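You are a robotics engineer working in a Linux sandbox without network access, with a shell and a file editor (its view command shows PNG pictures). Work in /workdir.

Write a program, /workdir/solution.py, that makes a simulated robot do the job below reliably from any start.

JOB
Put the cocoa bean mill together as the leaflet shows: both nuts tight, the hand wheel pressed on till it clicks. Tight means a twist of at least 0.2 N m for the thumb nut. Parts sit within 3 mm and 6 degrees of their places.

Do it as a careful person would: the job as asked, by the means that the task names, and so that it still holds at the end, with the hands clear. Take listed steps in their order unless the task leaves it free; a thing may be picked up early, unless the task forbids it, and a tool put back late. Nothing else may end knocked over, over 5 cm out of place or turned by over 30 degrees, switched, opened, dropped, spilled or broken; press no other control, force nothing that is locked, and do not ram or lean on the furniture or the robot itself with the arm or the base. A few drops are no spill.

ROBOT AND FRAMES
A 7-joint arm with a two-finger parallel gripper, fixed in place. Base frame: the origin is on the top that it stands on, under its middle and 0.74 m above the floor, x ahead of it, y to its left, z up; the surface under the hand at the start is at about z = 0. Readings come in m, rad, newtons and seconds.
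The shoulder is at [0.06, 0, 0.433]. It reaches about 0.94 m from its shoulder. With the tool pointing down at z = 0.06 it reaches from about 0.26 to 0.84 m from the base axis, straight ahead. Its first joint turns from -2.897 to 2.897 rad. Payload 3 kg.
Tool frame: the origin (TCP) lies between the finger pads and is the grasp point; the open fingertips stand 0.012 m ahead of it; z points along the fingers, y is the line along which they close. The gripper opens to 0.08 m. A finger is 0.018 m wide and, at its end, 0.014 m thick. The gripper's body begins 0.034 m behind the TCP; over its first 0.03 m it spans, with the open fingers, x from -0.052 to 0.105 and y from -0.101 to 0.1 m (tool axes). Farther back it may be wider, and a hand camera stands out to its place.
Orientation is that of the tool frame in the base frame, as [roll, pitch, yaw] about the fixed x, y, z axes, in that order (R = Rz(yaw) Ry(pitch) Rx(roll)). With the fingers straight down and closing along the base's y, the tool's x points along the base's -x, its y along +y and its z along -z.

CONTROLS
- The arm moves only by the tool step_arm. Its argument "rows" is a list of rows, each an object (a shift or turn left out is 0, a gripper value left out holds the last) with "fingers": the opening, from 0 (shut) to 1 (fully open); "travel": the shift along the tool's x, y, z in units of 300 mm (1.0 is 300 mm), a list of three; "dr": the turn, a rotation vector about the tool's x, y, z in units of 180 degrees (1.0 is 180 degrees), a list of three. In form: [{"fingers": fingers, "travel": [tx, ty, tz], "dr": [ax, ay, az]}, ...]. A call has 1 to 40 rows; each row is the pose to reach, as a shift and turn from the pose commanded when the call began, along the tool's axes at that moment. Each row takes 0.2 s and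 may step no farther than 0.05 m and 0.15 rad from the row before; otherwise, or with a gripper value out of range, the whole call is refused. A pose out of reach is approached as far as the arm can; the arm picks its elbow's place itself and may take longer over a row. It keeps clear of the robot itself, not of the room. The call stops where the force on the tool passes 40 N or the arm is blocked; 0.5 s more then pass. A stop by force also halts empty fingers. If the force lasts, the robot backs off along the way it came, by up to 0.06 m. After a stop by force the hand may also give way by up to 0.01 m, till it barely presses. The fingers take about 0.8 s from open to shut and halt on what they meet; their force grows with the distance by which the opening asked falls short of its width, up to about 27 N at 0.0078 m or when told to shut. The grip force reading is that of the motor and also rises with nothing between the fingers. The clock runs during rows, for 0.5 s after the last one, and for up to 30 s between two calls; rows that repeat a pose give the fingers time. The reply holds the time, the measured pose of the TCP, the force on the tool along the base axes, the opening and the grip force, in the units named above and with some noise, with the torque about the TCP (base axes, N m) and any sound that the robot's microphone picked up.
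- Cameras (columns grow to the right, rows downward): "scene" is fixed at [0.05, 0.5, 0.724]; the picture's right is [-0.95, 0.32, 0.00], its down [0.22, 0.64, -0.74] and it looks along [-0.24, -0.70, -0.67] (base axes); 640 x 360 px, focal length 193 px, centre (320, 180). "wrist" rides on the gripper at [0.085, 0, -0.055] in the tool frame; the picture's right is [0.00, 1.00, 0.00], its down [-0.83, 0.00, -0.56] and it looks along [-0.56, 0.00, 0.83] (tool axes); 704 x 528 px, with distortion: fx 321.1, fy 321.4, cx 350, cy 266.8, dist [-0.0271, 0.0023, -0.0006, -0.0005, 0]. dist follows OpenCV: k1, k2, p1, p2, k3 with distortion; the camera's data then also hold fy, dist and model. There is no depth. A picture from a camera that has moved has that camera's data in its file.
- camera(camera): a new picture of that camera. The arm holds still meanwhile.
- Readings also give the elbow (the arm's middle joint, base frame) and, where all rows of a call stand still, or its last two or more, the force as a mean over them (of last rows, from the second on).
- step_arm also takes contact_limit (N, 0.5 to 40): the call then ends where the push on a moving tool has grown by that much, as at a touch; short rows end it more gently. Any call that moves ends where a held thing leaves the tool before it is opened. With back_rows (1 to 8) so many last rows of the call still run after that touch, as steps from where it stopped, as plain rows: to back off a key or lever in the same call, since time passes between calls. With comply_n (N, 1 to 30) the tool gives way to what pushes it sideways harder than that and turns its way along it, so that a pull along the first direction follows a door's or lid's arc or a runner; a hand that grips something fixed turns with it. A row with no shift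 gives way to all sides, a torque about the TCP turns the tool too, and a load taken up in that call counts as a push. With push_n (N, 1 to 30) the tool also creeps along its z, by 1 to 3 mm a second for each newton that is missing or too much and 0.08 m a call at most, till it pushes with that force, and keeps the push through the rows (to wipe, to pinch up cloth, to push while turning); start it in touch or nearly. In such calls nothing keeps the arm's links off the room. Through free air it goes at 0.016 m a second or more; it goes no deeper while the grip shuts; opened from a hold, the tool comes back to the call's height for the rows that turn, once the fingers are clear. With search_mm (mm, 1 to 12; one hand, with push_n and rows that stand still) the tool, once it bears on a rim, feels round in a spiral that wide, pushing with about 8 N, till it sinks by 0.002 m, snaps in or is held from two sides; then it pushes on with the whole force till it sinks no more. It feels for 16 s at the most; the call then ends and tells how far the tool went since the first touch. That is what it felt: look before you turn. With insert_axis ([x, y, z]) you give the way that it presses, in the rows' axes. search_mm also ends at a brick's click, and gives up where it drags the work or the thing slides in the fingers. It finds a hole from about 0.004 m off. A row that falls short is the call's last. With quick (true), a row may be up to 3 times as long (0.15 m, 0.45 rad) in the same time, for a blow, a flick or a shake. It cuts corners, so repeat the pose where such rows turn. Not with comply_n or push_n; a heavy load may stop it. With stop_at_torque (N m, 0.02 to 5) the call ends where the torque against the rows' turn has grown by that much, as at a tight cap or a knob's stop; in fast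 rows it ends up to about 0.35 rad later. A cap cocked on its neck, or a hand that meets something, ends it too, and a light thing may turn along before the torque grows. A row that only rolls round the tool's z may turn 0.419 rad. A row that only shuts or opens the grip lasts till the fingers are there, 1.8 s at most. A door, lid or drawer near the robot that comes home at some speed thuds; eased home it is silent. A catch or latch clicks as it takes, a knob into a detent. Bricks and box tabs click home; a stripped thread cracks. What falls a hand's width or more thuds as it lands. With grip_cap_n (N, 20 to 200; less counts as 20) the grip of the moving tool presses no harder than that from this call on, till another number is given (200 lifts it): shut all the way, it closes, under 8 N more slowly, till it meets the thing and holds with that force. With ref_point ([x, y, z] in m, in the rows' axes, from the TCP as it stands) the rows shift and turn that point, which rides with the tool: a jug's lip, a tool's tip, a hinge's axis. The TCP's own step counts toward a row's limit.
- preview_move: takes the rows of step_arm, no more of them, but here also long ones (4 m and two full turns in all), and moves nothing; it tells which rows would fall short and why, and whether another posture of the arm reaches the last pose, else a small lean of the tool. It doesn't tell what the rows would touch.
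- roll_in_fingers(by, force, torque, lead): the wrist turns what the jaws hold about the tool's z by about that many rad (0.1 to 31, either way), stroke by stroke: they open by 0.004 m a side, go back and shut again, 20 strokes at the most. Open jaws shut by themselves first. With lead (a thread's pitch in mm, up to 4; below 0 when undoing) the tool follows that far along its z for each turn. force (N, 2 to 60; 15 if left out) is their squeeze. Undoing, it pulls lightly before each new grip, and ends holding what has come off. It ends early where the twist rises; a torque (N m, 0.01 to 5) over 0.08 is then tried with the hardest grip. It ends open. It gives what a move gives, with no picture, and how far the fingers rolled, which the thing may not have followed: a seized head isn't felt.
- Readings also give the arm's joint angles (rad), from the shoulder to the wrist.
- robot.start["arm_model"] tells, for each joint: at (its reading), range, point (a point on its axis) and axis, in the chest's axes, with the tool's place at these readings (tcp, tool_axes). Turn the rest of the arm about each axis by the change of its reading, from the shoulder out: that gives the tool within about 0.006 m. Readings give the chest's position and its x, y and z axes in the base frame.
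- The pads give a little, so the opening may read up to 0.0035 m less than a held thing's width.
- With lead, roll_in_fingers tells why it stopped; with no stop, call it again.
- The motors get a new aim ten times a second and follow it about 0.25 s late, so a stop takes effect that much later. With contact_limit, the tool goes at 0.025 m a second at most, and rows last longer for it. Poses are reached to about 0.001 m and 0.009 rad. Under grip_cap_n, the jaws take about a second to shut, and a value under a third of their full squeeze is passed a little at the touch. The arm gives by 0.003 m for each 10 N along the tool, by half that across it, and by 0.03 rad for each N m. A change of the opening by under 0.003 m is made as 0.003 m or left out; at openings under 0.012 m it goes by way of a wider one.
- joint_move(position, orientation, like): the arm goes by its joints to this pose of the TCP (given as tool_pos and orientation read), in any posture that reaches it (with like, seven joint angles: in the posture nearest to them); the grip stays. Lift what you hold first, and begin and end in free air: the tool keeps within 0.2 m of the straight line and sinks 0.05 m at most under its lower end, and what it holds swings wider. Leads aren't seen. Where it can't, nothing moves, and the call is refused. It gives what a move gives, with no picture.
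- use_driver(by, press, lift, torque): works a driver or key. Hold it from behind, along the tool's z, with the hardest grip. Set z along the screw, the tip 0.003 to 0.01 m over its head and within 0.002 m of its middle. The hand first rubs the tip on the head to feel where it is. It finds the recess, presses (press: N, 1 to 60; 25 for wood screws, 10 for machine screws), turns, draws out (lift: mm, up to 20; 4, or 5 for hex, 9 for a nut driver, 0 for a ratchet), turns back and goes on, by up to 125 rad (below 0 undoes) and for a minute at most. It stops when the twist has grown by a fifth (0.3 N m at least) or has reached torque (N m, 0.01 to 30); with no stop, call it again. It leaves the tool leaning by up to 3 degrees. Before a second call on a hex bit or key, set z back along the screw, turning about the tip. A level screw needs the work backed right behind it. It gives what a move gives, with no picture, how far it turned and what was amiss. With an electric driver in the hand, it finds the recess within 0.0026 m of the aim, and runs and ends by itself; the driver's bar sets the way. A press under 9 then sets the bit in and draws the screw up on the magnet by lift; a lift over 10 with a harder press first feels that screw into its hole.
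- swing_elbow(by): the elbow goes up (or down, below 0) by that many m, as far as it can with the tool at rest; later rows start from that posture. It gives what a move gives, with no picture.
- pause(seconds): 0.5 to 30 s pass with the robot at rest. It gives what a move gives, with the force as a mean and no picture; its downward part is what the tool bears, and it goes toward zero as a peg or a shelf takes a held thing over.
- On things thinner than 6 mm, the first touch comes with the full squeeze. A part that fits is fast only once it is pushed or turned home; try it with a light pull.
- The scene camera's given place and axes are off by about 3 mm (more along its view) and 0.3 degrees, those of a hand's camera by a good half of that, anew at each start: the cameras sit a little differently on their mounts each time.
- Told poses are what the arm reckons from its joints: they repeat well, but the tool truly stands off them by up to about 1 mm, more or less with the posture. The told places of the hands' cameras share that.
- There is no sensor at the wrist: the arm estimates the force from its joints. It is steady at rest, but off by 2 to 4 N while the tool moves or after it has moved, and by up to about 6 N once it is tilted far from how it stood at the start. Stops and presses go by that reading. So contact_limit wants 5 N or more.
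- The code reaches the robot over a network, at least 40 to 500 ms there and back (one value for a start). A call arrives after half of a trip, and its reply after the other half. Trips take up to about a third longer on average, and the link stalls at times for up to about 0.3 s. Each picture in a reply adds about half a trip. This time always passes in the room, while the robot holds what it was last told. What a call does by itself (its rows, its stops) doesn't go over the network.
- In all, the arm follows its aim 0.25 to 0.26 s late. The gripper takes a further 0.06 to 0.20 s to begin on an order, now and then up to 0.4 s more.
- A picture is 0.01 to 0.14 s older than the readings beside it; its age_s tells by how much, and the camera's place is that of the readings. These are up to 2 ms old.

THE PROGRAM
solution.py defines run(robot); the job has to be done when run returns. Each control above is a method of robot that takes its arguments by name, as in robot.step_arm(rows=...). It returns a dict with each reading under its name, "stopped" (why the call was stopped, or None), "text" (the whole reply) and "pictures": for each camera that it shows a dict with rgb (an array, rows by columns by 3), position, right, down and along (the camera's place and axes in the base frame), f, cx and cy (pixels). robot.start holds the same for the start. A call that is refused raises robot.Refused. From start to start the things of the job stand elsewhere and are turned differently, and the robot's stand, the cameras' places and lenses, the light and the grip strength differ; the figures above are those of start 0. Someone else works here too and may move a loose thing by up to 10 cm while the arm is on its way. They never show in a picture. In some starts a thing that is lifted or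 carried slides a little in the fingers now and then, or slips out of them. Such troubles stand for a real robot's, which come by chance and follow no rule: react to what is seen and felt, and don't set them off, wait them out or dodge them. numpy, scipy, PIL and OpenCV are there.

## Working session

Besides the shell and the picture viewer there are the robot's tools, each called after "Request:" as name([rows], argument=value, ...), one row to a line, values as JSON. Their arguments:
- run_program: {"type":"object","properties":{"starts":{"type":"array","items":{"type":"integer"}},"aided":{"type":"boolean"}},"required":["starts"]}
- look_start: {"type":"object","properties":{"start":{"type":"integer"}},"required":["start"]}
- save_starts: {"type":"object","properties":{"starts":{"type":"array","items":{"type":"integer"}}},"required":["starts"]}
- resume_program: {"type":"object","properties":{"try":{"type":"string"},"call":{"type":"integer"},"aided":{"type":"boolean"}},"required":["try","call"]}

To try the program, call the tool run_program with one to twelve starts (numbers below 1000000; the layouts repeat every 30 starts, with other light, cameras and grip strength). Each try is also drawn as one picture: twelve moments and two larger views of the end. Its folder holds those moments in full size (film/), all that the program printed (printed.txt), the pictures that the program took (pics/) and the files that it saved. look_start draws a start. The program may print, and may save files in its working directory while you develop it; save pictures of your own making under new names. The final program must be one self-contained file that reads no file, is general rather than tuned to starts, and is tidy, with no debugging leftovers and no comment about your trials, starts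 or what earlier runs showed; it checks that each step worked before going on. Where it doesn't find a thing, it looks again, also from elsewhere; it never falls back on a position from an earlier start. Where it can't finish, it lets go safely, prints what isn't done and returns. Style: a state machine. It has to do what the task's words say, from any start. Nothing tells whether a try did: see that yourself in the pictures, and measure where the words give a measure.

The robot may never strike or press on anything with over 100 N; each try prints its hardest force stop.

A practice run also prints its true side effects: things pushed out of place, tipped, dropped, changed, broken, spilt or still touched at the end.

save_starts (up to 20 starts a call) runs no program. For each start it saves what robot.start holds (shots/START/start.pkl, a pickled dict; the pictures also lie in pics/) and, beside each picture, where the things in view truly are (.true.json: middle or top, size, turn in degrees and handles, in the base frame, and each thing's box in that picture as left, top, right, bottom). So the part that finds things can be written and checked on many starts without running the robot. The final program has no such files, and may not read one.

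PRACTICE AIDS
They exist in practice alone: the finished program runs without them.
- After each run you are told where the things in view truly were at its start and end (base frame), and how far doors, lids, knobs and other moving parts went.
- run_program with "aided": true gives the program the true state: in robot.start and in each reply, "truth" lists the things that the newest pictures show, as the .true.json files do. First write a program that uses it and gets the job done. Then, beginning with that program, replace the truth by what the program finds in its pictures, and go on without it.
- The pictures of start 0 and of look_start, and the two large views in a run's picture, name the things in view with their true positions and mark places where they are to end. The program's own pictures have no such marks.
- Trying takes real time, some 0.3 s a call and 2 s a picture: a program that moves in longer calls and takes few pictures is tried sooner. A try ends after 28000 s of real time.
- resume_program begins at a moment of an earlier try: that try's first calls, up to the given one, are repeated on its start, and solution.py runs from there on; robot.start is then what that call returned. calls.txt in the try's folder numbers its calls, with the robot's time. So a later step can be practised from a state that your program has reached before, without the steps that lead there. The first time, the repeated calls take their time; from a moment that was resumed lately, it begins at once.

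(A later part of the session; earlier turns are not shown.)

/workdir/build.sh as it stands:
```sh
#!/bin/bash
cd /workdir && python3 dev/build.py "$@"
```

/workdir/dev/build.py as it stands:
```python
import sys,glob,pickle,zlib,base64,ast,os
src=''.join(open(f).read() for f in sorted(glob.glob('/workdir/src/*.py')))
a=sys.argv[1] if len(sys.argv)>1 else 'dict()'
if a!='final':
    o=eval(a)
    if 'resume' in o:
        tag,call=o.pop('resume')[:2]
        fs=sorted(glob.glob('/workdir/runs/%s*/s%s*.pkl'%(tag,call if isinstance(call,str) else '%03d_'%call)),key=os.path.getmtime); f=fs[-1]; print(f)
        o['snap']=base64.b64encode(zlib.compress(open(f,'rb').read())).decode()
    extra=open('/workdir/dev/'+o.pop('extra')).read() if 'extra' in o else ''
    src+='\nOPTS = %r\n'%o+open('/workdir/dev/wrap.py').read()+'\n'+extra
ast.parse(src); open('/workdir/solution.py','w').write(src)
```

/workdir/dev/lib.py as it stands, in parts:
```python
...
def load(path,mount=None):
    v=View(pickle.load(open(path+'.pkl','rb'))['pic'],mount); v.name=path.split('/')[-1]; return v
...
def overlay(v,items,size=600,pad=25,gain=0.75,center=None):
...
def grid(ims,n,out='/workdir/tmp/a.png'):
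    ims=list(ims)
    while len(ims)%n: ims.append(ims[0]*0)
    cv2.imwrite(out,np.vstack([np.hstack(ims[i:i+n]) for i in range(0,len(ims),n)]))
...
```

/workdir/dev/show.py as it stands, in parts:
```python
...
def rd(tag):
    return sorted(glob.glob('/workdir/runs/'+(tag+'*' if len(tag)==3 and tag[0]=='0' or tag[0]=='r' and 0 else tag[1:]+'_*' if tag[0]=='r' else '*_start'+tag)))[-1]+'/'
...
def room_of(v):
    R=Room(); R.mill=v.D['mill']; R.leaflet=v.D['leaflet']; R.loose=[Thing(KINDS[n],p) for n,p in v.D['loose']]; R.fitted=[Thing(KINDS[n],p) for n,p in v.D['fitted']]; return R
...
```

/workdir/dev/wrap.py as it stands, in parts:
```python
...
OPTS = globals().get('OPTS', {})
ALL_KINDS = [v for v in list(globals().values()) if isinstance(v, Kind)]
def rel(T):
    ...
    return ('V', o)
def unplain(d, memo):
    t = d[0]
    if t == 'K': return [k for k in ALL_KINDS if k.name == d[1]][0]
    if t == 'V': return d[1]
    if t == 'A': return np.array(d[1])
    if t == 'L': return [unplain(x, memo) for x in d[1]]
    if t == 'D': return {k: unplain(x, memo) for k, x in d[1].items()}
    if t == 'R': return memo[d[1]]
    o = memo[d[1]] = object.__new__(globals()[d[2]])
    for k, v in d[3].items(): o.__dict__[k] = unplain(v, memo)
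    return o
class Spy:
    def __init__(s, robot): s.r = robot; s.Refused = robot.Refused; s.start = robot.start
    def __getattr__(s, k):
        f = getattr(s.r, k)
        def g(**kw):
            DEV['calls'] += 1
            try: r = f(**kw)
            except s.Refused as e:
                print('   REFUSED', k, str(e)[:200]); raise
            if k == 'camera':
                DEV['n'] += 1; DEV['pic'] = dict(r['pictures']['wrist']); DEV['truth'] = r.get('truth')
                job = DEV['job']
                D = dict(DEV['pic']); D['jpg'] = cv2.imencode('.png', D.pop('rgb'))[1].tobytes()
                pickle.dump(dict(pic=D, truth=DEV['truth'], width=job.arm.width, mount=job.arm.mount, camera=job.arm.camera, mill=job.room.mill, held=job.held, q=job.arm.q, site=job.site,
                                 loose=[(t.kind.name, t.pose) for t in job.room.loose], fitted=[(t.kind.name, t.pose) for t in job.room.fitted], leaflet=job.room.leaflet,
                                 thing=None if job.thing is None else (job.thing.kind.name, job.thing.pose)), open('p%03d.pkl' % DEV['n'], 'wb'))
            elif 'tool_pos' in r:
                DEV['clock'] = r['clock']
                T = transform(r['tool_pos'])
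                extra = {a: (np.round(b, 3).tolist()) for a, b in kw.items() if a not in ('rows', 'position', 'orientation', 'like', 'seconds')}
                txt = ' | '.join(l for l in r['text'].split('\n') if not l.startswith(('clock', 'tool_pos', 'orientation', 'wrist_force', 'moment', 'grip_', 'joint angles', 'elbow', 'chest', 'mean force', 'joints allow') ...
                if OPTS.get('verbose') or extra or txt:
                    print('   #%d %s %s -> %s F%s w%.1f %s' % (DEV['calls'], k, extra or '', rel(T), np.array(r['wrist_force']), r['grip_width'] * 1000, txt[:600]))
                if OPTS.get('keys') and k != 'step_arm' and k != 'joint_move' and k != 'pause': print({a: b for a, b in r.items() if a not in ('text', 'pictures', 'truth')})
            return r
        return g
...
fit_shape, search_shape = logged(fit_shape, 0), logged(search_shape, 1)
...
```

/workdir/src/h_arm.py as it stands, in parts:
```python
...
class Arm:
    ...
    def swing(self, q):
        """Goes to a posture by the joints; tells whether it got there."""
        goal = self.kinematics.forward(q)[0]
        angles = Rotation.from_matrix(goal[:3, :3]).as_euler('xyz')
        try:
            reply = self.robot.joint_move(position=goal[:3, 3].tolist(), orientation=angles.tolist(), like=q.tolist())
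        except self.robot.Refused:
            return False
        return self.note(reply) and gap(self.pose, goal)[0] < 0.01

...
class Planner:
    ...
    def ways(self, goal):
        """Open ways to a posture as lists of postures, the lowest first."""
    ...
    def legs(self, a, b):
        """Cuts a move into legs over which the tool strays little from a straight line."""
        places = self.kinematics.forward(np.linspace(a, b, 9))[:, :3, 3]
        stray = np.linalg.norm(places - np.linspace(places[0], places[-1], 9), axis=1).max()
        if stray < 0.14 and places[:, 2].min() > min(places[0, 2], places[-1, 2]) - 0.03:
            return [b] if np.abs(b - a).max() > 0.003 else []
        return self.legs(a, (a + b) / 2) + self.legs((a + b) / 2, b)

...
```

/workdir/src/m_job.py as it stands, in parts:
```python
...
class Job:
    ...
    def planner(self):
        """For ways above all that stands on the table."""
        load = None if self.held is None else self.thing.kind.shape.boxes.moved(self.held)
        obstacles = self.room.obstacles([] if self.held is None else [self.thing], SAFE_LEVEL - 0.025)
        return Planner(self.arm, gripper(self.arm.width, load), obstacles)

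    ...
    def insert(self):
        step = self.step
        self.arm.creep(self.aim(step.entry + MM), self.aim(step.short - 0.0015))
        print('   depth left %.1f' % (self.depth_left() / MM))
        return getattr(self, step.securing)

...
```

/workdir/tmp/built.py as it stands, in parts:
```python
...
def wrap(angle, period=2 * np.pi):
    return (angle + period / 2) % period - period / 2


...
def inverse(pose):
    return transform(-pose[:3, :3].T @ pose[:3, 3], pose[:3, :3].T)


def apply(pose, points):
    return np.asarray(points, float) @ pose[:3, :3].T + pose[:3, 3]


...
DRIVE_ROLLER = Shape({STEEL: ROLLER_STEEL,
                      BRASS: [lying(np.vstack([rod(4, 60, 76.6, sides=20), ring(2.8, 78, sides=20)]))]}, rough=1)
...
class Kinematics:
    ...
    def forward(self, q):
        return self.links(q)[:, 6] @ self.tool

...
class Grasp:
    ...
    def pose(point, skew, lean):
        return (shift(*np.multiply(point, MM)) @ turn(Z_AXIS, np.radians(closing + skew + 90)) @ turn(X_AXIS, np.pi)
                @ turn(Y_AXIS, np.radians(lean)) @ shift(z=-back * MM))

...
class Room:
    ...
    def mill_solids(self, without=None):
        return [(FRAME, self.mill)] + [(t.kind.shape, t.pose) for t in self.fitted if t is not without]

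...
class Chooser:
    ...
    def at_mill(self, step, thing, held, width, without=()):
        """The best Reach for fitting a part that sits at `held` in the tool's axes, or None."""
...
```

```bash
cd /workdir && tail -75 runs/015_start12/log.txt | cut -c1-260
```

```text
[insert] right bearing block t=95 #69 real 104 
   #70 step_arm {'contact_limit': 10} -> [51.5 -0.  79.6] F[ 0.  -0.6 -1.1] w15.7 stopped in row 12: the force on the tool changed by as much as was asked; the commanded pose now lies on the row's line, as far along as the tool got
   depth left 0.1
[release] right bearing block t=99 #70 real 110 
   #71 step_arm  -> [51.5 -0.  79.6] F[ 0.3 -0.8 -1.4] w21.0 
   #72 step_arm  -> [ 50.8  -0.  140.2] F[ 0.2 -0.9 -0.5] w21.0 
   #73 step_arm  -> [ 50.5   0.1 141.8] F[ 0.8 -1.7 -1.1] w21.0 
[check] right bearing block t=103 #73 real 112 
   #74 pause  -> [ 50.6  -0.1 141.8] F[ 0.7 -1.8 -1.3] w21.0 
   p020 check 0.85 n198 at [50.9  0.7 63.2] moved [-0.6  0.9  1.3] rot [ 0.4  0.1 -0.3]
[choose] drive roller t=104 #75 real 114 
[approach] drive roller t=104 #75 real 114 
   #76 step_arm  -> [ 50.6  -0.1 141.8] F[ 0.9 -1.9 -1.2] w61.9 
   #77 joint_move  -> [-332.3 -111.7  168.2] F[ 0.1 -1.2 -0.8] w61.9 
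   #78 pause  -> [-332.  -111.8  168.1] F[ 0.1 -1.1 -1. ] w61.9 
   p021 see_thing 0.70 n262 at [-334.6 -105.5   27. ] moved [ 0.  -0.2  0. ] rot [0.  0.  0.5]
   #80 step_arm {'contact_limit': 10} -> [-331.4 -112.1   76.8] F[-0.1 -1.3  0.2] w61.9 
   #81 pause  -> [-331.4 -112.    76.8] F[ 0.  -1.1  0.3] w61.9 
   p022 see_thing 0.67 n386 at [-334.7 -104.9   27. ] moved [-0.1  0.6  0. ] rot [ 0.   0.  -0.3]
[pick] drive roller t=116 #82 real 123 
   #83 step_arm {'contact_limit': 8} -> [-331.9 -111.7   47. ] F[ 0.  -0.4 -0.4] w61.9 
   #84 step_arm  -> [-331.9 -111.6   47. ] F[ 0.4 -0.4 -0.1] w49.7 
   #85 step_arm  -> [-332.1 -111.5   77. ] F[ 0.1 -1.4 -5.3] w49.7 
   #86 step_arm  -> [-331.4 -111.6  168.6] F[-0.7 -2.1 -5. ] w49.7 
   p023 see_held 0.77 n323 at [ 0.1 -0.  21.1] moved [ 0.1 -0.  -0.2] rot [ 0.1 -0.   0. ]
[carry] drive roller t=122 #87 real 130 
   #88 joint_move  -> [  0.  -18.5 203.8] F[ 0.  -1.6 -4.8] w49.7 
   #89 joint_move  -> [ -0.1 -18.6 164.1] F[-0.1 -0.7 -4.6] w49.7 
   #90 step_arm {'contact_limit': 10} -> [ -0.1 -18.4 119.3] F[-0.6 -0.5 -3.5] w49.7 
[line_up] drive roller t=129 #90 real 136 
   #91 step_arm {'contact_limit': 10} -> [ -0.3 -18.3 120. ] F[-0.7 -1.4 -4.5] w49.7 
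   #92 pause  -> [ -0.4 -18.4 119.9] F[-0.6 -1.6 -4.6] w49.7 
   p024 see_held 0.69 n302 at [-1.5  0.1 23.8] moved [-1.6  0.1  2.7] rot [-0.3 -0.6  0.2]
   p024 see_mill 0.46 n1756 at [0.3 0.6 0.6] moved [0.3 0.6 0.6] rot [ 0. -0.  0.]
   #94 step_arm {'contact_limit': 10} -> [  0.2 -16.2 113.6] F[-1.  -0.2 -5.2] w49.7 
   #95 pause  -> [  0.2 -16.2 113.7] F[-0.8 -0.5 -5.3] w49.7 
   p025 see_held 0.57 n285 at [-1.5  0.1 23.8] moved [ 0. -0.  0.] rot [-0.1 -0.1  0. ]
   p025 see_mill 0.38 n1709 at [0.  0.3 0.5] moved [-0.3 -0.2 -0.1] rot [-0. -0.  0.]
[insert] drive roller t=133 #96 real 143 
   #97 step_arm {'contact_limit': 10} -> [ -0.3 -17.   98.7] F[-2.4 -2.5  2.5] w49.7 
   depth left -0.2
[release] drive roller t=135 #97 real 144 
   #98 step_arm  -> [ -0.2 -16.9  97.3] F[-0.9  0.3 -0.3] w54.6 
   #99 step_arm  -> [ -0.5 -16.4 120. ] F[ 0.2  0.8 -0.1] w54.6 
   #100 step_arm  -> [ -0.4 -18.8 163.7] F[ 0.1 -1.4 -0.7] w54.6 
[check] drive roller t=139 #100 real 147 
   #101 pause  -> [ -0.1 -18.8 163.5] F[ 0.1 -1.5 -0.6] w54.6 
   p026 check 0.67 n315 at [  0.6 -18.4  75. ] moved [0.7 0.3 0.6] rot [-0.  0.  0.]
[choose] idle roller t=140 #102 real 149 
[approach] idle roller t=140 #102 real 149 
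   #103 step_arm  -> [ -0.1 -18.8 163.5] F[ 0.  -1.7 -0.7] w61.6 
   #104 joint_move  -> [-359.7  -41.5  165.8] F[ 0.4 -0.3 -0.6] w61.6 
   #105 pause  -> [-359.5  -41.4  165.5] F[ 0.6 -0.3 -0.8] w61.6 
   p027 see_thing 0.66 n232 at [-360.   -44.5   27. ] moved [-1.2 -1.2  0. ] rot [ 0.   0.  -0.2]
   #107 step_arm {'contact_limit': 10} -> [-360.3  -41.7   78.5] F[ 0.8 -1.2 -0.8] w61.6 
   #108 pause  -> [-360.4  -41.8   78.6] F[ 0.6 -1.3 -0.8] w61.6 
   p028 see_thing 0.75 n352 at [-360.1  -44.    27. ] moved [-0.   0.4  0. ] rot [0. 0. 0.]
[pick] idle roller t=153 #109 real 158 
   #110 step_arm {'contact_limit': 8} -> [-361.   -41.9   48.4] F[ 1.5  0.  -0.7] w61.6 
   #111 step_arm  -> [-360.9  -42.1   48.5] F[ 0.9  0.1 -1.2] w49.7 
   #112 step_arm  -> [-361.5  -41.9   78.9] F[-0.1 -1.2 -4.5] w49.7 
   #113 step_arm  -> [-360.7  -41.9  165.7] F[ 0.2 -0.1 -6.6] w49.7 
   p029 see_held 0.76 n285 at [-0.1  0.2 21.1] moved [-0.4  0.2 -0.5] rot [-0.1  0.3 -0.1]
[carry] idle roller t=159 #114 real 165 
   REFUSED joint_move it found no way there; nothing moved
   #116 joint_move  -> [-360.7  -41.9  205.5] F[ 0.2 -1.4 -5. ] w49.7 
   REFUSED joint_move it found no way there; nothing moved
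   #118 joint_move  -> [-361.   -42.2  246.4] F[ 0.7 -1.4 -5.5] w49.7 
   REFUSED joint_move it found no way there; nothing moved
[set_down] idle roller t=162 #119 real 169 there is no way to the mill
   REFUSED joint_move it found no way there; nothing moved
   REFUSED joint_move it found no way there; nothing moved
   REFUSED joint_move it found no way there; nothing moved
[give_up] idle roller t=162 #122 real 173 there is no place to set the part down
Not done: idle roller, left clamp bar, right clamp bar, left thumb nut, right thumb nut, hand wheel, bean hopper, nib pan (there is no place to set the part down).
```

```bash
cd /workdir && export OMP_NUM_THREADS=1 OPENBLAS_NUM_THREADS=1 && cat > dev/snap.py <<'EOF'
from show import *
_w=open('/workdir/dev/wrap.py').read()
exec(_w[_w.index('ALL_KINDS'):_w.index('def rel')]+_w[_w.index('def unplain'):_w.index('class Spy')])
def snap(tag,call):
    f=sorted(glob.glob(rd(tag)+'s%s*.pkl'%(call if isinstance(call,str) else '%03d_'%call)),key=os.path.getmtime)[-1]
    return unplain(pickle.load(open(f,'rb'))['job'],{})
EOF
cat > tmp/t.py <<'EOF'
import sys; sys.path.insert(0,'/workdir/dev')
from snap import *
j=snap('015',114)
r=j.chooser.at_mill(j.step,j.thing,j.held,j.grasp.width)
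print(j.arm.q, r.q, j.arm.pose[:3,3], r.above[:3,3])
P=j.planner()
for way in itertools.islice(P.ways(r.q),2):
    for a,b in zip([j.arm.q]+way,way):
        print('leg',P.legs(a,b)); 
    print(j.arm.kinematics.forward(np.linspace(way[0],way[1],9))[:,:3,3])
print(j.arm.kinematics.low,j.arm.kinematics.high)
EOF
python3 tmp/t.py; sed -n 108,125p runs/015_start12/calls.txt | cut -c1-400; python3 dev/show.py 015:23,24,25,26
```

```text
[ 0.745  0.058 -0.384  2.969  2.499 -0.072  1.407] [ 0.9182  0.376  -0.2443  2.4043  0.2025  0.3836  1.2924] [ 0.2424 -0.0033  0.1657] [0.4551 0.2942 0.1639]
leg []
leg [array([ 0.958 ,  0.2689, -0.2965,  2.4203,  0.1411,  0.4724,  1.336 ])]
leg [array([ 0.9182,  0.376 , -0.2443,  2.4043,  0.2025,  0.3836,  1.2924])]
[[ 0.2418 -0.0032  0.1656]
 [ 0.305   0.0169  0.1659]
 [ 0.3599  0.0514  0.17  ]
 [ 0.4025  0.0958  0.1765]
 [ 0.4313  0.1445  0.1838]
 [ 0.4472  0.1921  0.1905]
 [ 0.4535  0.2343  0.196 ]
 [ 0.4544  0.2684  0.2002]
 [ 0.4551  0.2942  0.2039]]
leg [array([ 0.8117, -0.1362, -0.5425,  2.9563,  2.6326, -0.2676,  1.1651])]
leg [array([ 0.9182,  0.376 , -0.2443,  2.4043,  0.2025,  0.3836,  1.2924])]
leg []
[[ 0.2418 -0.0032  0.2056]
 [ 0.3115 -0.0036  0.207 ]
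 [ 0.3762  0.0185  0.2113]
 [ 0.4285  0.0591  0.2148]
 [ 0.4636  0.1115  0.2145]
 [ 0.4804  0.1677  0.2088]
 [ 0.481   0.22    0.1976]
 [ 0.4704  0.263   0.182 ]
 [ 0.4551  0.2942  0.1639]]
[-2.8123 -1.6779 -2.8123  0.53   -2.8123 -0.526  -3.5977] [2.8123 1.6779 2.8123 2.98   2.8123 3.0741 2.0269]
108 152.7 s pause
109 152.8 s camera
110 155.1 s step_arm
111 156.5 s step_arm
112 157.7 s step_arm
113 159.1 s step_arm
114 159.2 s camera
115 160.9 s joint_move
116 162.2 s joint_move
```

View /workdir/tmp/a.png

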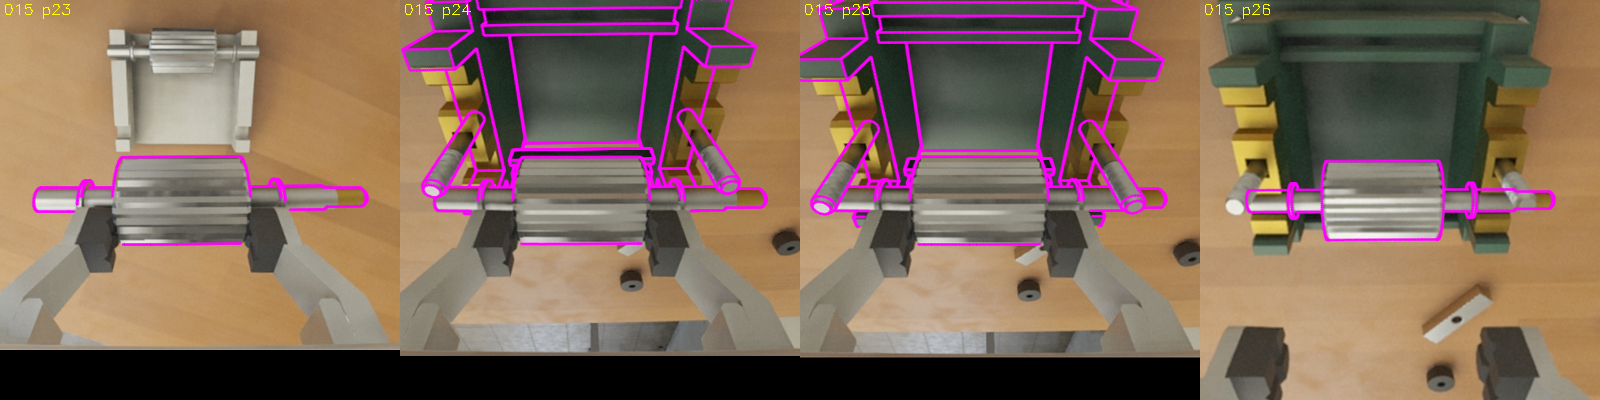

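```bash
cd /workdir && cat > dev/x1.py <<'EOF'
def probe(self):
    arm=self.arm; R=arm.robot
    r=self.chooser.at_mill(self.step,self.thing,self.held,self.grasp.width)
    goal=r.q
    for n in range(8):
        a=arm.q.copy()
        for f in (1,0.8,0.6,0.45,0.3,0.2,0.1,0.05):
            ok=arm.swing(a+f*(goal-a))
            print(f,ok,np.round(arm.q,2).tolist(),np.round(a+f*(goal-a),2).tolist())
            if ok: break
        if f==1 or not ok: break
Job.probe=probe
EOF
./build.sh "dict(verbose=1,resume=('015',114),state='probe',extra='x1.py')"
```

```text
/workdir/runs/015_start12/s114_carry.pkl
```

Request:
resume_program(try="015_start12", call=114, aided=true)

```text
start 12: the program ran to its end; ended at 165 s after 3 calls; force stops 0; side effects: mill idle is still touched; picture: runs/016_start12/film.png
truly, at the start (base frame, m): brass bearing block middle [0.355, 0.172, 0.009], turned 102.0 degrees; clamp bar middle [0.382, 0.344, 0.006], turned 4.0 degrees; brass bearing block middle [0.33, 0.3, 0.009], turned -141.0 degrees; clamp bar middle [0.633, 0.205, 0.006], turned 5.0 degrees; drive roller middle [0.308, -0.021, 0.027], turned -23.0 degrees; idle roller middle [0.244, -0.003, 0.027], turned -23.0 degrees; bean hopper middle [0.718, 0.57, 0.054], turned -152.0 degrees; nib pan middle [0.528, 0.522, 0.015], turned 12.0 degrees; thumb nut middle [0.691, 0.139, 0.008], turned -69.0 degrees; thumb nut middle [0.755, 0.301, 0.008], turned -37.0 degrees; hand wheel middle [0.679, 0.393, 0.015], turned 172.0 degrees; leaflet middle [0.202, 0.478, 0.133], turned 42.0 degrees
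truly, at the end (base frame, m): brass bearing block middle [0.504, 0.318, 0.071], turned 45.0 degrees; clamp bar middle [0.382, 0.344, 0.006], turned 4.0 degrees; brass bearing block middle [0.431, 0.246, 0.071], turned -135.0 degrees; clamp bar middle [0.633, 0.205, 0.006], turned 5.0 degrees; drive roller middle [0.488, 0.275, 0.075], turned -45.0 degrees; idle roller middle [0.455, 0.294, 0.143], turned 135.0 degrees; bean hopper middle [0.718, 0.57, 0.054], turned -152.0 degrees; nib pan middle [0.528, 0.522, 0.015], turned 12.0 degrees; thumb nut middle [0.691, 0.139, 0.008], turned -69.0 degrees; thumb nut middle [0.755, 0.301, 0.008], turned -37.0 degrees; hand wheel middle [0.679, 0.393, 0.015], turned 172.0 degrees; leaflet middle [0.202, 0.478, 0.133], turned 42.0 degrees; roller rest middle [0.275, -0.017, 0.015], turned 67.0 degrees
[probe] idle roller t=0 #114 real 0
```

```bash
cd /workdir && cat $(ls -d runs/016*)/log.txt | cut -c1-220
```

```text
[probe] idle roller t=0 #114 real 0 
   REFUSED joint_move it found no way there; nothing moved
1 False [0.74, 0.06, -0.38, 2.97, 2.5, -0.07, 1.41] [0.92, 0.38, -0.24, 2.4, 0.2, 0.38, 1.29]
   #116 joint_move  -> [-37.3 -21.  168.2] F[-0.4 -1.7 -5.6] w49.7 
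0.8 True [0.87, 0.31, -0.26, 2.52, 0.65, 0.29, 1.32] [0.88, 0.31, -0.27, 2.52, 0.66, 0.29, 1.32]
   #117 joint_move  -> [ -0.2  18.7 164. ] F[ 0.  -1.1 -5.2] w49.7 
1 True [0.91, 0.37, -0.24, 2.41, 0.19, 0.38, 1.31] [0.92, 0.38, -0.24, 2.4, 0.2, 0.38, 1.29]
```

```bash
cd /workdir && export OMP_NUM_THREADS=1 OPENBLAS_NUM_THREADS=1 && python3 - <<'EOF'
p='src/h_arm.py'; s=open(p).read()
s=s.replace('''        """Goes to a posture by the joints; tells whether it got there."""''','''        """Goes to a posture by the joints, in halves where the whole move is refused; tells whether it got there."""''')
s=s.replace('''        except self.robot.Refused:
            return False
''','''        except self.robot.Refused:
            return np.abs(q - self.q).max() > 0.2 and self.swing((self.q + q) / 2) and self.swing(q)
''')
open(p,'w').write(s)
EOF
cat > tmp/t.py <<'EOF'
import sys; sys.path.insert(0,'/workdir/dev')
from snap import *
ims=[]
for n in (23,24,25):
    v=pic('015',n); R=room_of(v); held=pic('015',23).D['held']
    tool=v.tool
    for sp in ((0.002, 0.0005, 0.002, 0.01, 0.05, 0.01),(0.0005, 0.0005, 0.002, 0.01, 0.05, 0.01)):
        f=fit_shape(DRIVE_ROLLER,tool@held,[v],sp,(3,2.5,2,1.5),R.mill_solids(),tool)
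        print(n,f.score,f.samples,(inverse(tool)@f.pose)[:3,3]*1000)
    ims.append(overlay(v,[(DRIVE_ROLLER,f.pose)],size=800,pad=10)[250:550])
grid(ims,1)
EOF
python3 tmp/t.py
```

```text
23 0.7694890560238685 323 [ 0.1058 -0.0294 21.0836]
23 0.7691246636320904 322 [ 0.0948 -0.0341 21.0817]
24 0.5282146523966164 300 [-1.7366  0.0585 23.1553]
24 0.5437613266803648 301 [-1.5817  0.0312 23.0669]
25 0.4658874973604254 283 [-1.7235  0.0304 23.0234]
25 0.43095421421240615 283 [-1.6175  0.0321 23.0526]
```

View /workdir/tmp/a.png

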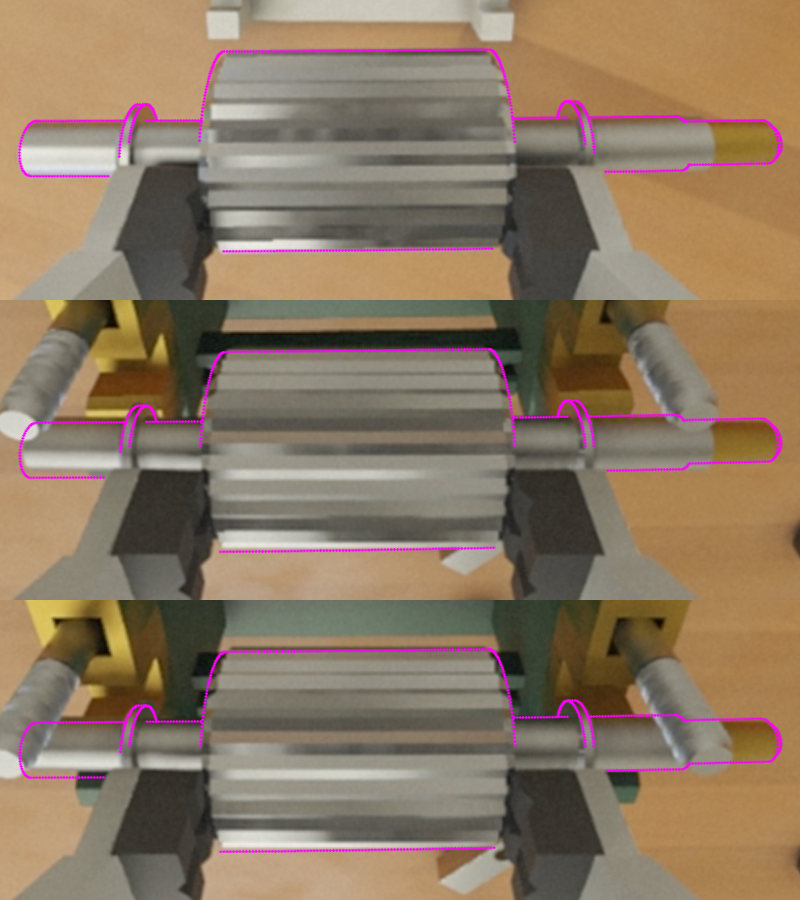

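```bash
cd /workdir && ./build.sh "dict(verbose=1,keys=1,resume=('015',114))"
```

```text
/workdir/runs/015_start12/s114_carry.pkl
```

Request:
resume_program(try="015_start12", call=114, aided=true)

```text
start 12: the program ran to its end; ended at 336 s after 130 calls; force stops 0; side effects: mill nut0 is still touched; picture: runs/017_start12/film.png
truly, at the start (base frame, m): brass bearing block middle [0.355, 0.172, 0.009], turned 102.0 degrees; clamp bar middle [0.382, 0.344, 0.006], turned 4.0 degrees; brass bearing block middle [0.33, 0.3, 0.009], turned -141.0 degrees; clamp bar middle [0.633, 0.205, 0.006], turned 5.0 degrees; drive roller middle [0.308, -0.021, 0.027], turned -23.0 degrees; idle roller middle [0.244, -0.003, 0.027], turned -23.0 degrees; bean hopper middle [0.718, 0.57, 0.054], turned -152.0 degrees; nib pan middle [0.528, 0.522, 0.015], turned 12.0 degrees; thumb nut middle [0.691, 0.139, 0.008], turned -69.0 degrees; thumb nut middle [0.755, 0.301, 0.008], turned -37.0 degrees; hand wheel middle [0.679, 0.393, 0.015], turned 172.0 degrees; leaflet middle [0.202, 0.478, 0.133], turned 42.0 degrees
truly, at the end (base frame, m): brass bearing block middle [0.504, 0.318, 0.071], turned 45.0 degrees; clamp bar middle [0.504, 0.318, 0.086], turned 45.0 degrees; brass bearing block middle [0.432, 0.245, 0.071], turned -135.0 degrees; clamp bar middle [0.432, 0.246, 0.086], turned 45.0 degrees; drive roller middle [0.488, 0.275, 0.075], turned -45.0 degrees; idle roller middle [0.455, 0.295, 0.075], turned 135.0 degrees; bean hopper middle [0.718, 0.57, 0.054], turned -152.0 degrees; nib pan middle [0.528, 0.522, 0.015], turned 12.0 degrees; thumb nut middle [0.43, 0.246, 0.116], turned -7.0 degrees; thumb nut middle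 [0.755, 0.301, 0.008], turned -37.0 degrees; hand wheel middle [0.679, 0.393, 0.015], turned 172.0 degrees; leaflet middle [0.202, 0.478, 0.133], turned 42.0 degrees; roller rest middle [0.275, -0.017, 0.015], turned 67.0 degrees
[survey] left clamp bar t=199 #143 real 40 the part slipped from the fingers
[tighten] left thumb nut t=336 #244 real 181
```

```bash
cd /workdir && cat $(ls -d runs/017*)/log.txt | grep -v -e 'pause' -e 'joint_move' | cut -c1-200 | tail -90; head -3 runs/017*/calls.txt; tail -2 runs/017*/calls.txt
```

```text
[carry] left clamp bar t=227 #161 real 68 
   #164 step_arm {'contact_limit': 10} -> [-51.4   0.3 139.2] F[-0.6 -0.3 -1.1] w15.4 
[line_up] left clamp bar t=230 #164 real 72 
   #165 step_arm {'contact_limit': 10} -> [-51.4   0.3 139.4] F[-0.6 -0.2 -0.8] w15.4 
   p041 see_held 0.89 n136 at [-3.2  0.2 17.2] moved [ 0.1  0.  -0.1] rot [-0.   0.1  0. ]
   p041 see_mill 0.43 n1108 at [0. 0. 0.] moved [0. 0. 0.] rot [-0.  0.  0.]
   #168 step_arm {'contact_limit': 10} -> [-50.7   1.1 130.6] F[-0.6 -1.  -0.6] w15.4 
   p042 see_held 0.92 n136 at [-3.3  0.1 17.3] moved [-0.2 -0.   0.1] rot [-0.  -0.1 -0. ]
   p042 see_mill 0.45 n1173 at [0.2 0.  0.2] moved [ 0.2 -0.   0.2] rot [-0. -0. -0.]
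[insert] left clamp bar t=235 #170 real 79 
   #171 step_arm {'contact_limit': 10} -> [-50.6  -0.4  97.2] F[-1.2 -0.1  2.2] w15.4 
   depth left -0.4
[release] left clamp bar t=238 #171 real 82 
   #172 step_arm  -> [-51.    0.7  96. ] F[ 0.7 -0.4  0.1] w21.3 
   #173 step_arm  -> [-51.1   0.6 139.6] F[ 1.1 -0.5  1. ] w21.3 
   #174 step_arm  -> [-51.1   0.3 142.1] F[-2.3 -0.9  0.3] w21.3 
[check] left clamp bar t=241 #174 real 85 
   p043 check 0.85 n147 at [-50.5   0.5  80.1] moved [0.3 1.1 0.7] rot [-0.9  0.   0.4]
[choose] right clamp bar t=242 #176 real 87 
[approach] right clamp bar t=242 #176 real 87 
   #177 step_arm  -> [-51.    0.1 142.1] F[-2.  -0.8  0.3] w33.3 
   p044 see_thing 0.79 n158 at [-16.4 105.    0. ] moved [-0.7  0.   0. ] rot [0.  0.  0.1]
   #182 step_arm {'contact_limit': 10} -> [ -0.2 123.3  46.9] F[0.9 0.  0.4] w33.3 
   p045 see_thing 0.87 n221 at [-16.6 104.8   0. ] moved [-0.2 -0.2  0. ] rot [ 0.   0.  -0.2]
[pick] right clamp bar t=254 #184 real 96 
   #185 step_arm {'contact_limit': 8} -> [  0.1 123.6  17.4] F[-0.6 -0.9 -0.4] w33.3 
   #186 step_arm  -> [ -0.  123.6  17.5] F[-0.5 -1.3 -0.5] w15.4 
   #187 step_arm  -> [ -0.5 123.7  47.7] F[-0.1 -0.4 -1.6] w15.4 
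   #188 step_arm  -> [ -0.5 123.3 142. ] F[-0.7 -0.1 -1.5] w15.4 
   p046 see_held 0.85 n108 at [-25.8   0.3  17.6] moved [-0.8  0.3  0.1] rot [-0.  -0.  -0.4]
[set_down] right clamp bar t=261 #189 real 103 
   #192 step_arm {'contact_limit': 6} -> [-161.  -201.5   17.4] F[ 0.  -1.6  0.3] w15.4 stopped in row 26: the force on the tool changed by as much as was asked; the commanded pose now lies on the row
   #193 step_arm  -> [-161.  -201.5   17.4] F[-0.1 -1.3 -0.2] w24.5 
   #194 step_arm  -> [-161.1 -201.2   47.9] F[-1.2 -2.1  0.1] w24.5 
   #195 step_arm  -> [-162.1 -201.1  142.2] F[ 0.  -0.6 -0.9] w24.5 
[choose] right clamp bar t=275 #195 real 118 
[approach] right clamp bar t=275 #195 real 119 
   #196 step_arm  -> [-161.8 -201.   142.3] F[ 0.5 -0.5 -0.6] w28.3 
   p047 see_thing 0.95 n124 at [-178.1 -219.2    0. ] moved [0.8 0.7 0. ] rot [ 0.   0.  -0.1]
   #200 step_arm {'contact_limit': 10} -> [-178.6 -218.7   46.5] F[ 0.2 -1.1 -0.1] w28.3 
   p048 see_thing 0.87 n187 at [-178.4 -219.5    0. ] moved [-0.3 -0.3  0. ] rot [ 0.  0. -0.]
[pick] right clamp bar t=285 #202 real 126 
   #203 step_arm {'contact_limit': 8} -> [-179.  -220.3   15. ] F[-0.7 -0.5 -1.3] w28.3 
   #204 step_arm  -> [-179.  -220.3   15.2] F[-0.6 -0.1 -0.6] w15.4 
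   #205 step_arm  -> [-178.3 -219.9   46. ] F[ 1.1 -0.7 -2.3] w15.4 
   #206 step_arm  -> [-179.1 -219.   141. ] F[ 0.1 -1.1 -2. ] w15.4 
   p049 see_held 0.97 n128 at [ 0.4  0.2 15.5] moved [-0.4  0.2  0.3] rot [-0.  -0.1 -0.4]
[carry] right clamp bar t=291 #207 real 133 
   #210 step_arm {'contact_limit': 10} -> [ 50.4   0.1 137.2] F[-0.2  0.2 -0.1] w15.4 
[line_up] right clamp bar t=297 #210 real 138 
   #211 step_arm {'contact_limit': 10} -> [ 51.2  -1.3 137.9] F[-0.5 -0.3 -1.7] w15.4 
   p050 see_held 0.88 n127 at [ 0.9  0.2 15.2] moved [ 0.4  0.  -0.4] rot [-0.   0.5 -0. ]
   p050 see_mill 0.43 n1167 at [-0.   0.4  0.4] moved [-0.   0.4  0.4] rot [ 0.  0. -0.]
   #214 step_arm {'contact_limit': 10} -> [ 50.7   0.1 128.1] F[-0.9  0.2 -1. ] w15.4 
   p051 see_held 0.87 n128 at [ 0.8  0.2 15.2] moved [-0.1  0.   0. ] rot [-0.  -0.1 -0. ]
   p051 see_mill 0.40 n1196 at [0.2 0.6 0.5] moved [0.2 0.2 0.2] rot [ 0.  0. -0.]
[insert] right clamp bar t=301 #216 real 144 
   #217 step_arm {'contact_limit': 10} -> [51.7 -0.9 95.1] F[-0.7  0.   2.4] w15.4 
   depth left -0.4
[release] right clamp bar t=304 #217 real 147 
   #218 step_arm  -> [51.3 -0.9 93.8] F[-0.1  0.6 -0.2] w21.3 
   #219 step_arm  -> [ 51.2  -0.3 137.4] F[-0.5  0.1 -0.9] w21.3 
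   #220 step_arm  -> [ 51.   -0.5 140.8] F[ 0.5 -0.2 -0.7] w21.3 
[check] right clamp bar t=307 #220 real 150 
   p052 check 0.89 n153 at [51.6 -0.3 79.3] moved [ 0.   0.3 -0. ] rot [ 1.   0.3 -0.2]
[choose] left thumb nut t=308 #222 real 152 
[approach] left thumb nut t=308 #222 real 153 
   #223 step_arm  -> [ 51.   -0.5 140.5] F[ 0.6 -0.1 -0.6] w38.5 
   p053 see_thing 0.89 n79 at [  57.8 -257.9    0. ] moved [0.3 0.  0. ] rot [0. 0. 0.]
   #227 step_arm {'contact_limit': 10} -> [  57.5 -258.3   45.6] F[ 0.8 -1.5 -0.3] w38.5 
   p054 see_thing 0.75 n134 at [  57.8 -258.3    0. ] moved [-0.  -0.4  0. ] rot [0. 0. 0.]
[pick] left thumb nut t=319 #229 real 161 
   #230 step_arm {'contact_limit': 8} -> [  57.8 -257.6   16.8] F[ 0.7 -0.8  0.3] w38.5 
   #231 step_arm  -> [  57.8 -257.6   16.9] F[ 1.  -0.9  0.4] w25.5 
   #232 step_arm  -> [  58.  -258.2   45.7] F[ 0.5  0.5 -0.5] w25.5 
   #233 step_arm  -> [  56.8 -258.   141.8] F[0.9 0.9 0.1] w25.5 
   p055 see_held 0.89 n84 at [-3.3  0.1 18.4] moved [-2.5  0.1  1.5] rot [-0.  -1.7 -0. ]
[carry] left thumb nut t=326 #234 real 167 
   #237 step_arm {'contact_limit': 10} -> [-53.3   1.3 140.6] F[ 0.1  0.2 -0.1] w24.8 
[line_up] left thumb nut t=330 #237 real 173 
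   #238 step_arm {'contact_limit': 10} -> [-53.4   1.4 140.7] F[-0.2  0.3 -0.1] w24.8 
   p056 see_held 0.61 n79 at [-3.4 -0.  18.5] moved [-0.1 -0.1  0.2] rot [-0.   0.5  0. ]
   p056 see_mill 0.52 n978 at [ 0.3 -0.1 -0.1] moved [ 0.3 -0.1 -0.1] rot [-0. -0. -0.]
   #241 step_arm {'contact_limit': 10} -> [-53.6   1.6 131. ] F[ 0.3 -1.   0.9] w24.8 
   p057 see_held 0.63 n81 at [-3.7 -0.  18.7] moved [-0.4 -0.   0.2] rot [-0.1  0.1  0. ]
   p057 see_mill 0.53 n980 at [ 0.3 -0.1 -0.2] moved [-0.1  0.1 -0.1] rot [-0.  -0.1 -0. ]
[insert] left thumb nut t=334 #243 real 179 
   #244 step_arm {'contact_limit': 10} -> [-52.    1.7 125.4] F[0.1 0.2 0.4] w24.5 stopped in row 5: the force on the tool changed by as much as was asked; the commanded pose now lies on the row's lin
   depth left 15.1
[tighten] left thumb nut t=336 #244 real 181 
1 1.8 s joint_move
2 1.9 s camera
3 4.9 s joint_move
242 334.6 s camera
243 336.4 s step_arm
```

```bash
cd /workdir && cat $(ls -d runs/017*)/log.txt | grep -v -e 'pause' | cut -c1-330 | sed -n 22,75p; python3 dev/show.py 017:54,55,56,57,40,41,49,51
```

```text
   p032 check 0.60 n296 at [ 0.8 19.  74.8] moved [0.3 0.  0.5] rot [-0.  -0.2 -0.3]
[choose] left clamp bar t=179 #131 real 24 
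[approach] left clamp bar t=179 #131 real 25 
   #132 step_arm  -> [ -0.   18.9 164.4] F[-0.2 -1.  -0.6] w27.6 
   #133 joint_move  -> [  62.8 -169.8  141.3] F[-0.8 -1.6  0. ] w27.6 
   p033 see_thing 0.95 n124 at [  63.4 -170.5    0. ] moved [1.  0.3 0. ] rot [0. 0. 0.]
   #136 step_arm {'contact_limit': 10} -> [  62.3 -171.8   45.6] F[-0.1 -1.6  0.2] w27.6 
   p034 see_thing 0.87 n189 at [  63.4 -170.3    0. ] moved [-0.   0.2  0. ] rot [0.  0.  0.1]
[pick] left clamp bar t=191 #138 real 34 
   #139 step_arm {'contact_limit': 8} -> [  62.9 -170.2   16. ] F[-0.3 -1.1 -0.2] w27.6 
   #140 step_arm  -> [  62.8 -170.2   16.1] F[-0.2 -1.5  0.1] w15.4 
   #141 step_arm  -> [  63.3 -169.9   45.3] F[-0.4  0.2 -2. ] w15.4 
   #142 step_arm  -> [  63.5 -170.4  138.3] F[-0.4 -1.2 -0.8] w0.0 stopped in row 4: the held thing left the tool; the commanded pose is now the measured one
[lost] left clamp bar t=197 #142 real 39 
   #143 step_arm  -> [  63.5 -170.5  138.3] F[ 0.  -0.9 -0.2] w28.0 
[survey] left clamp bar t=199 #143 real 40 the part slipped from the fingers
   #144 joint_move  -> [-250.1 -151.2  401.6] F[-1.2 -0.6  0.2] w28.0 
   #146 joint_move  -> [  50.6 -151.2  400.9] F[-0.9 -1.6  0. ] w28.0 
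   #148 joint_move  -> [278.9 -80.4 398.5] F[ 0.8 -0.1 -1.2] w28.0 
[choose] left clamp bar t=206 #149 real 51 
[approach] left clamp bar t=206 #149 real 51 
   #150 step_arm  -> [279.  -80.8 399.4] F[ 0.6 -0.1 -0.8] w28.0 
   #151 joint_move  -> [  46.8 -147.8  142.7] F[ 0.6 -1.  -0.2] w28.0 
   p038 see_thing 0.93 n120 at [  46.6 -148.     0. ] moved [ 0.  -0.2  0. ] rot [0.  0.  0.1]
   #154 step_arm {'contact_limit': 10} -> [  45.9 -147.2   46.5] F[-0.2 -0.9  0.7] w28.0 
   p039 see_thing 0.84 n185 at [  46.6 -147.7    0. ] moved [-0.   0.3  0. ] rot [ 0.   0.  -0.1]
[pick] left clamp bar t=220 #156 real 61 
   #157 step_arm {'contact_limit': 8} -> [  46.8 -148.4   17.6] F[ 0.6 -1.6 -0.2] w28.0 
   #158 step_arm  -> [  46.6 -148.3   17.1] F[ 0.3 -0.9  0.3] w15.4 
   #159 step_arm  -> [  46.1 -148.3   47. ] F[-0.5 -1.2 -1.6] w15.4 
   #160 step_arm  -> [  47.1 -147.   142.6] F[ 0.1  0.  -2.1] w15.4 
   p040 see_held 0.98 n136 at [-3.3  0.2 17.3] moved [-0.7  0.2  0.4] rot [-0.   0.1 -0.2]
[carry] left clamp bar t=227 #161 real 68 
   #162 joint_move  -> [-51.7   0.5 183. ] F[-0.2 -1.1 -1. ] w15.4 
   #163 joint_move  -> [-51.1   0.1 142.9] F[-0.6 -0.9 -0.8] w15.4 
   #164 step_arm {'contact_limit': 10} -> [-51.4   0.3 139.2] F[-0.6 -0.3 -1.1] w15.4 
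[line_up] left clamp bar t=230 #164 real 72 
   #165 step_arm {'contact_limit': 10} -> [-51.4   0.3 139.4] F[-0.6 -0.2 -0.8] w15.4 
   p041 see_held 0.89 n136 at [-3.2  0.2 17.2] moved [ 0.1  0.  -0.1] rot [-0.   0.1  0. ]
   p041 see_mill 0.43 n1108 at [0. 0. 0.] moved [0. 0. 0.] rot [-0.  0.  0.]
   #168 step_arm {'contact_limit': 10} -> [-50.7   1.1 130.6] F[-0.6 -1.  -0.6] w15.4 
   p042 see_held 0.92 n136 at [-3.3  0.1 17.3] moved [-0.2 -0.   0.1] rot [-0.  -0.1 -0. ]
   p042 see_mill 0.45 n1173 at [0.2 0.  0.2] moved [ 0.2 -0.   0.2] rot [-0. -0. -0.]
[insert] left clamp bar t=235 #170 real 79 
   #171 step_arm {'contact_limit': 10} -> [-50.6  -0.4  97.2] F[-1.2 -0.1  2.2] w15.4 
   depth left -0.4
[release] left clamp bar t=238 #171 real 82 
   #172 step_arm  -> [-51.    0.7  96. ] F[ 0.7 -0.4  0.1] w21.3 
   #173 step_arm  -> [-51.1   0.6 139.6] F[ 1.1 -0.5  1. ] w21.3 
   #174 step_arm  -> [-51.1   0.3 142.1] F[-2.3 -0.9  0.3] w21.3 
[check] left clamp bar t=241 #174 real 85 
   p043 check 0.85 n147 at [-50.5   0.5  80.1] moved [0.3 1.1 0.7] rot [-0.9  0.   0.4]
[choose] right clamp bar t=242 #176 real 87 
[approach] right clamp bar t=242 #176 real 87 
```

View /workdir/tmp/a.png

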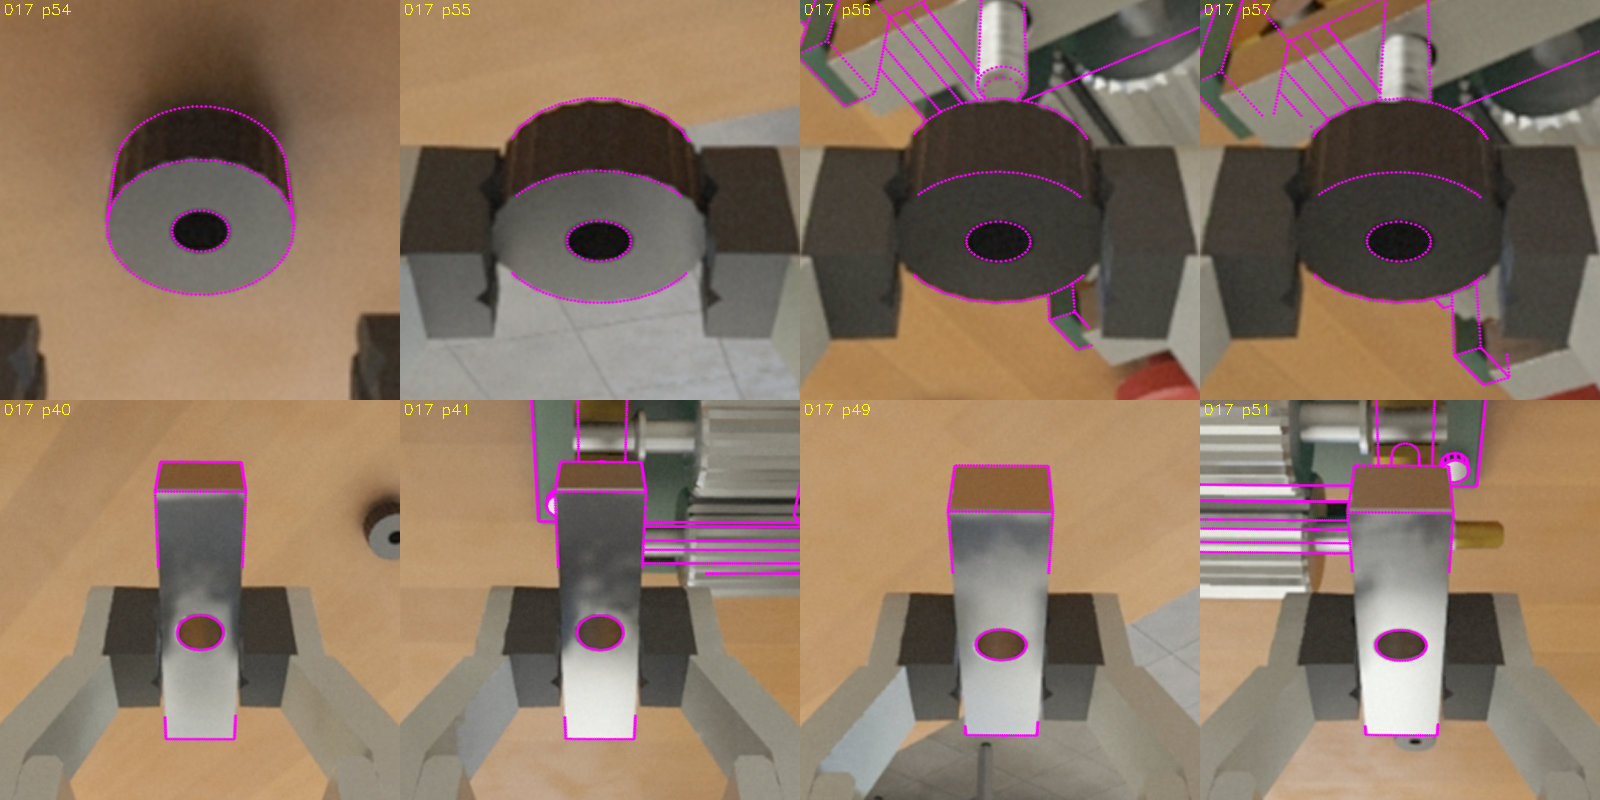

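```bash
cd /workdir && export OMP_NUM_THREADS=1 OPENBLAS_NUM_THREADS=1 && cat > tmp/t.py <<'EOF'
import sys; sys.path.insert(0,'/workdir/dev')
from snap import *
v=pic('015',24); print(v.D['truth'][:3])
for tag,ns in (('015',(22,23,24,25,26)),('017',(39,40,41,42,54,55,56,57))):
  for n in ns:
    v=pic(tag,n); name=v.D['thing'][0]
    c=[t for t in v.D['truth'] if name in t['name']]
    for t in c:
        p=apply(inverse(v.tool),t['middle'])*1000
        if np.linalg.norm(p)<90: print(tag,n,name,p)
EOF
python3 tmp/t.py
```

```text
[{'name': 'brass bearing block', 'centre': [0.504, 0.317, 0.071], 'size': [0.016, 0.066, 0.018], 'yaw': 45.0, 'tilt': 0, 'foot_top_z': [0.062, 0.08]}, {'name': 'clamp bar', 'centre': [0.382, 0.344, 0.006], 'size': [0.016, 0.066, 0.012], 'yaw': 4.0, 'tilt': 0, 'foot_top_z': [0.0, 0.012]}, {'name': 'brass bearing block', 'centre': [0.433, 0.246, 0.071], 'size': [0.016, 0.066, 0.018], 'yaw': -135.0, 'tilt': 0, 'foot_top_z': [0.062, 0.08]}]Traceback (most recent call last):
  File "/workdir/tmp/t.py", line 9, in <module>
    p=apply(inverse(v.tool),t['middle'])*1000
                            ~^^^^^^^^^^
KeyError: 'middle'
```

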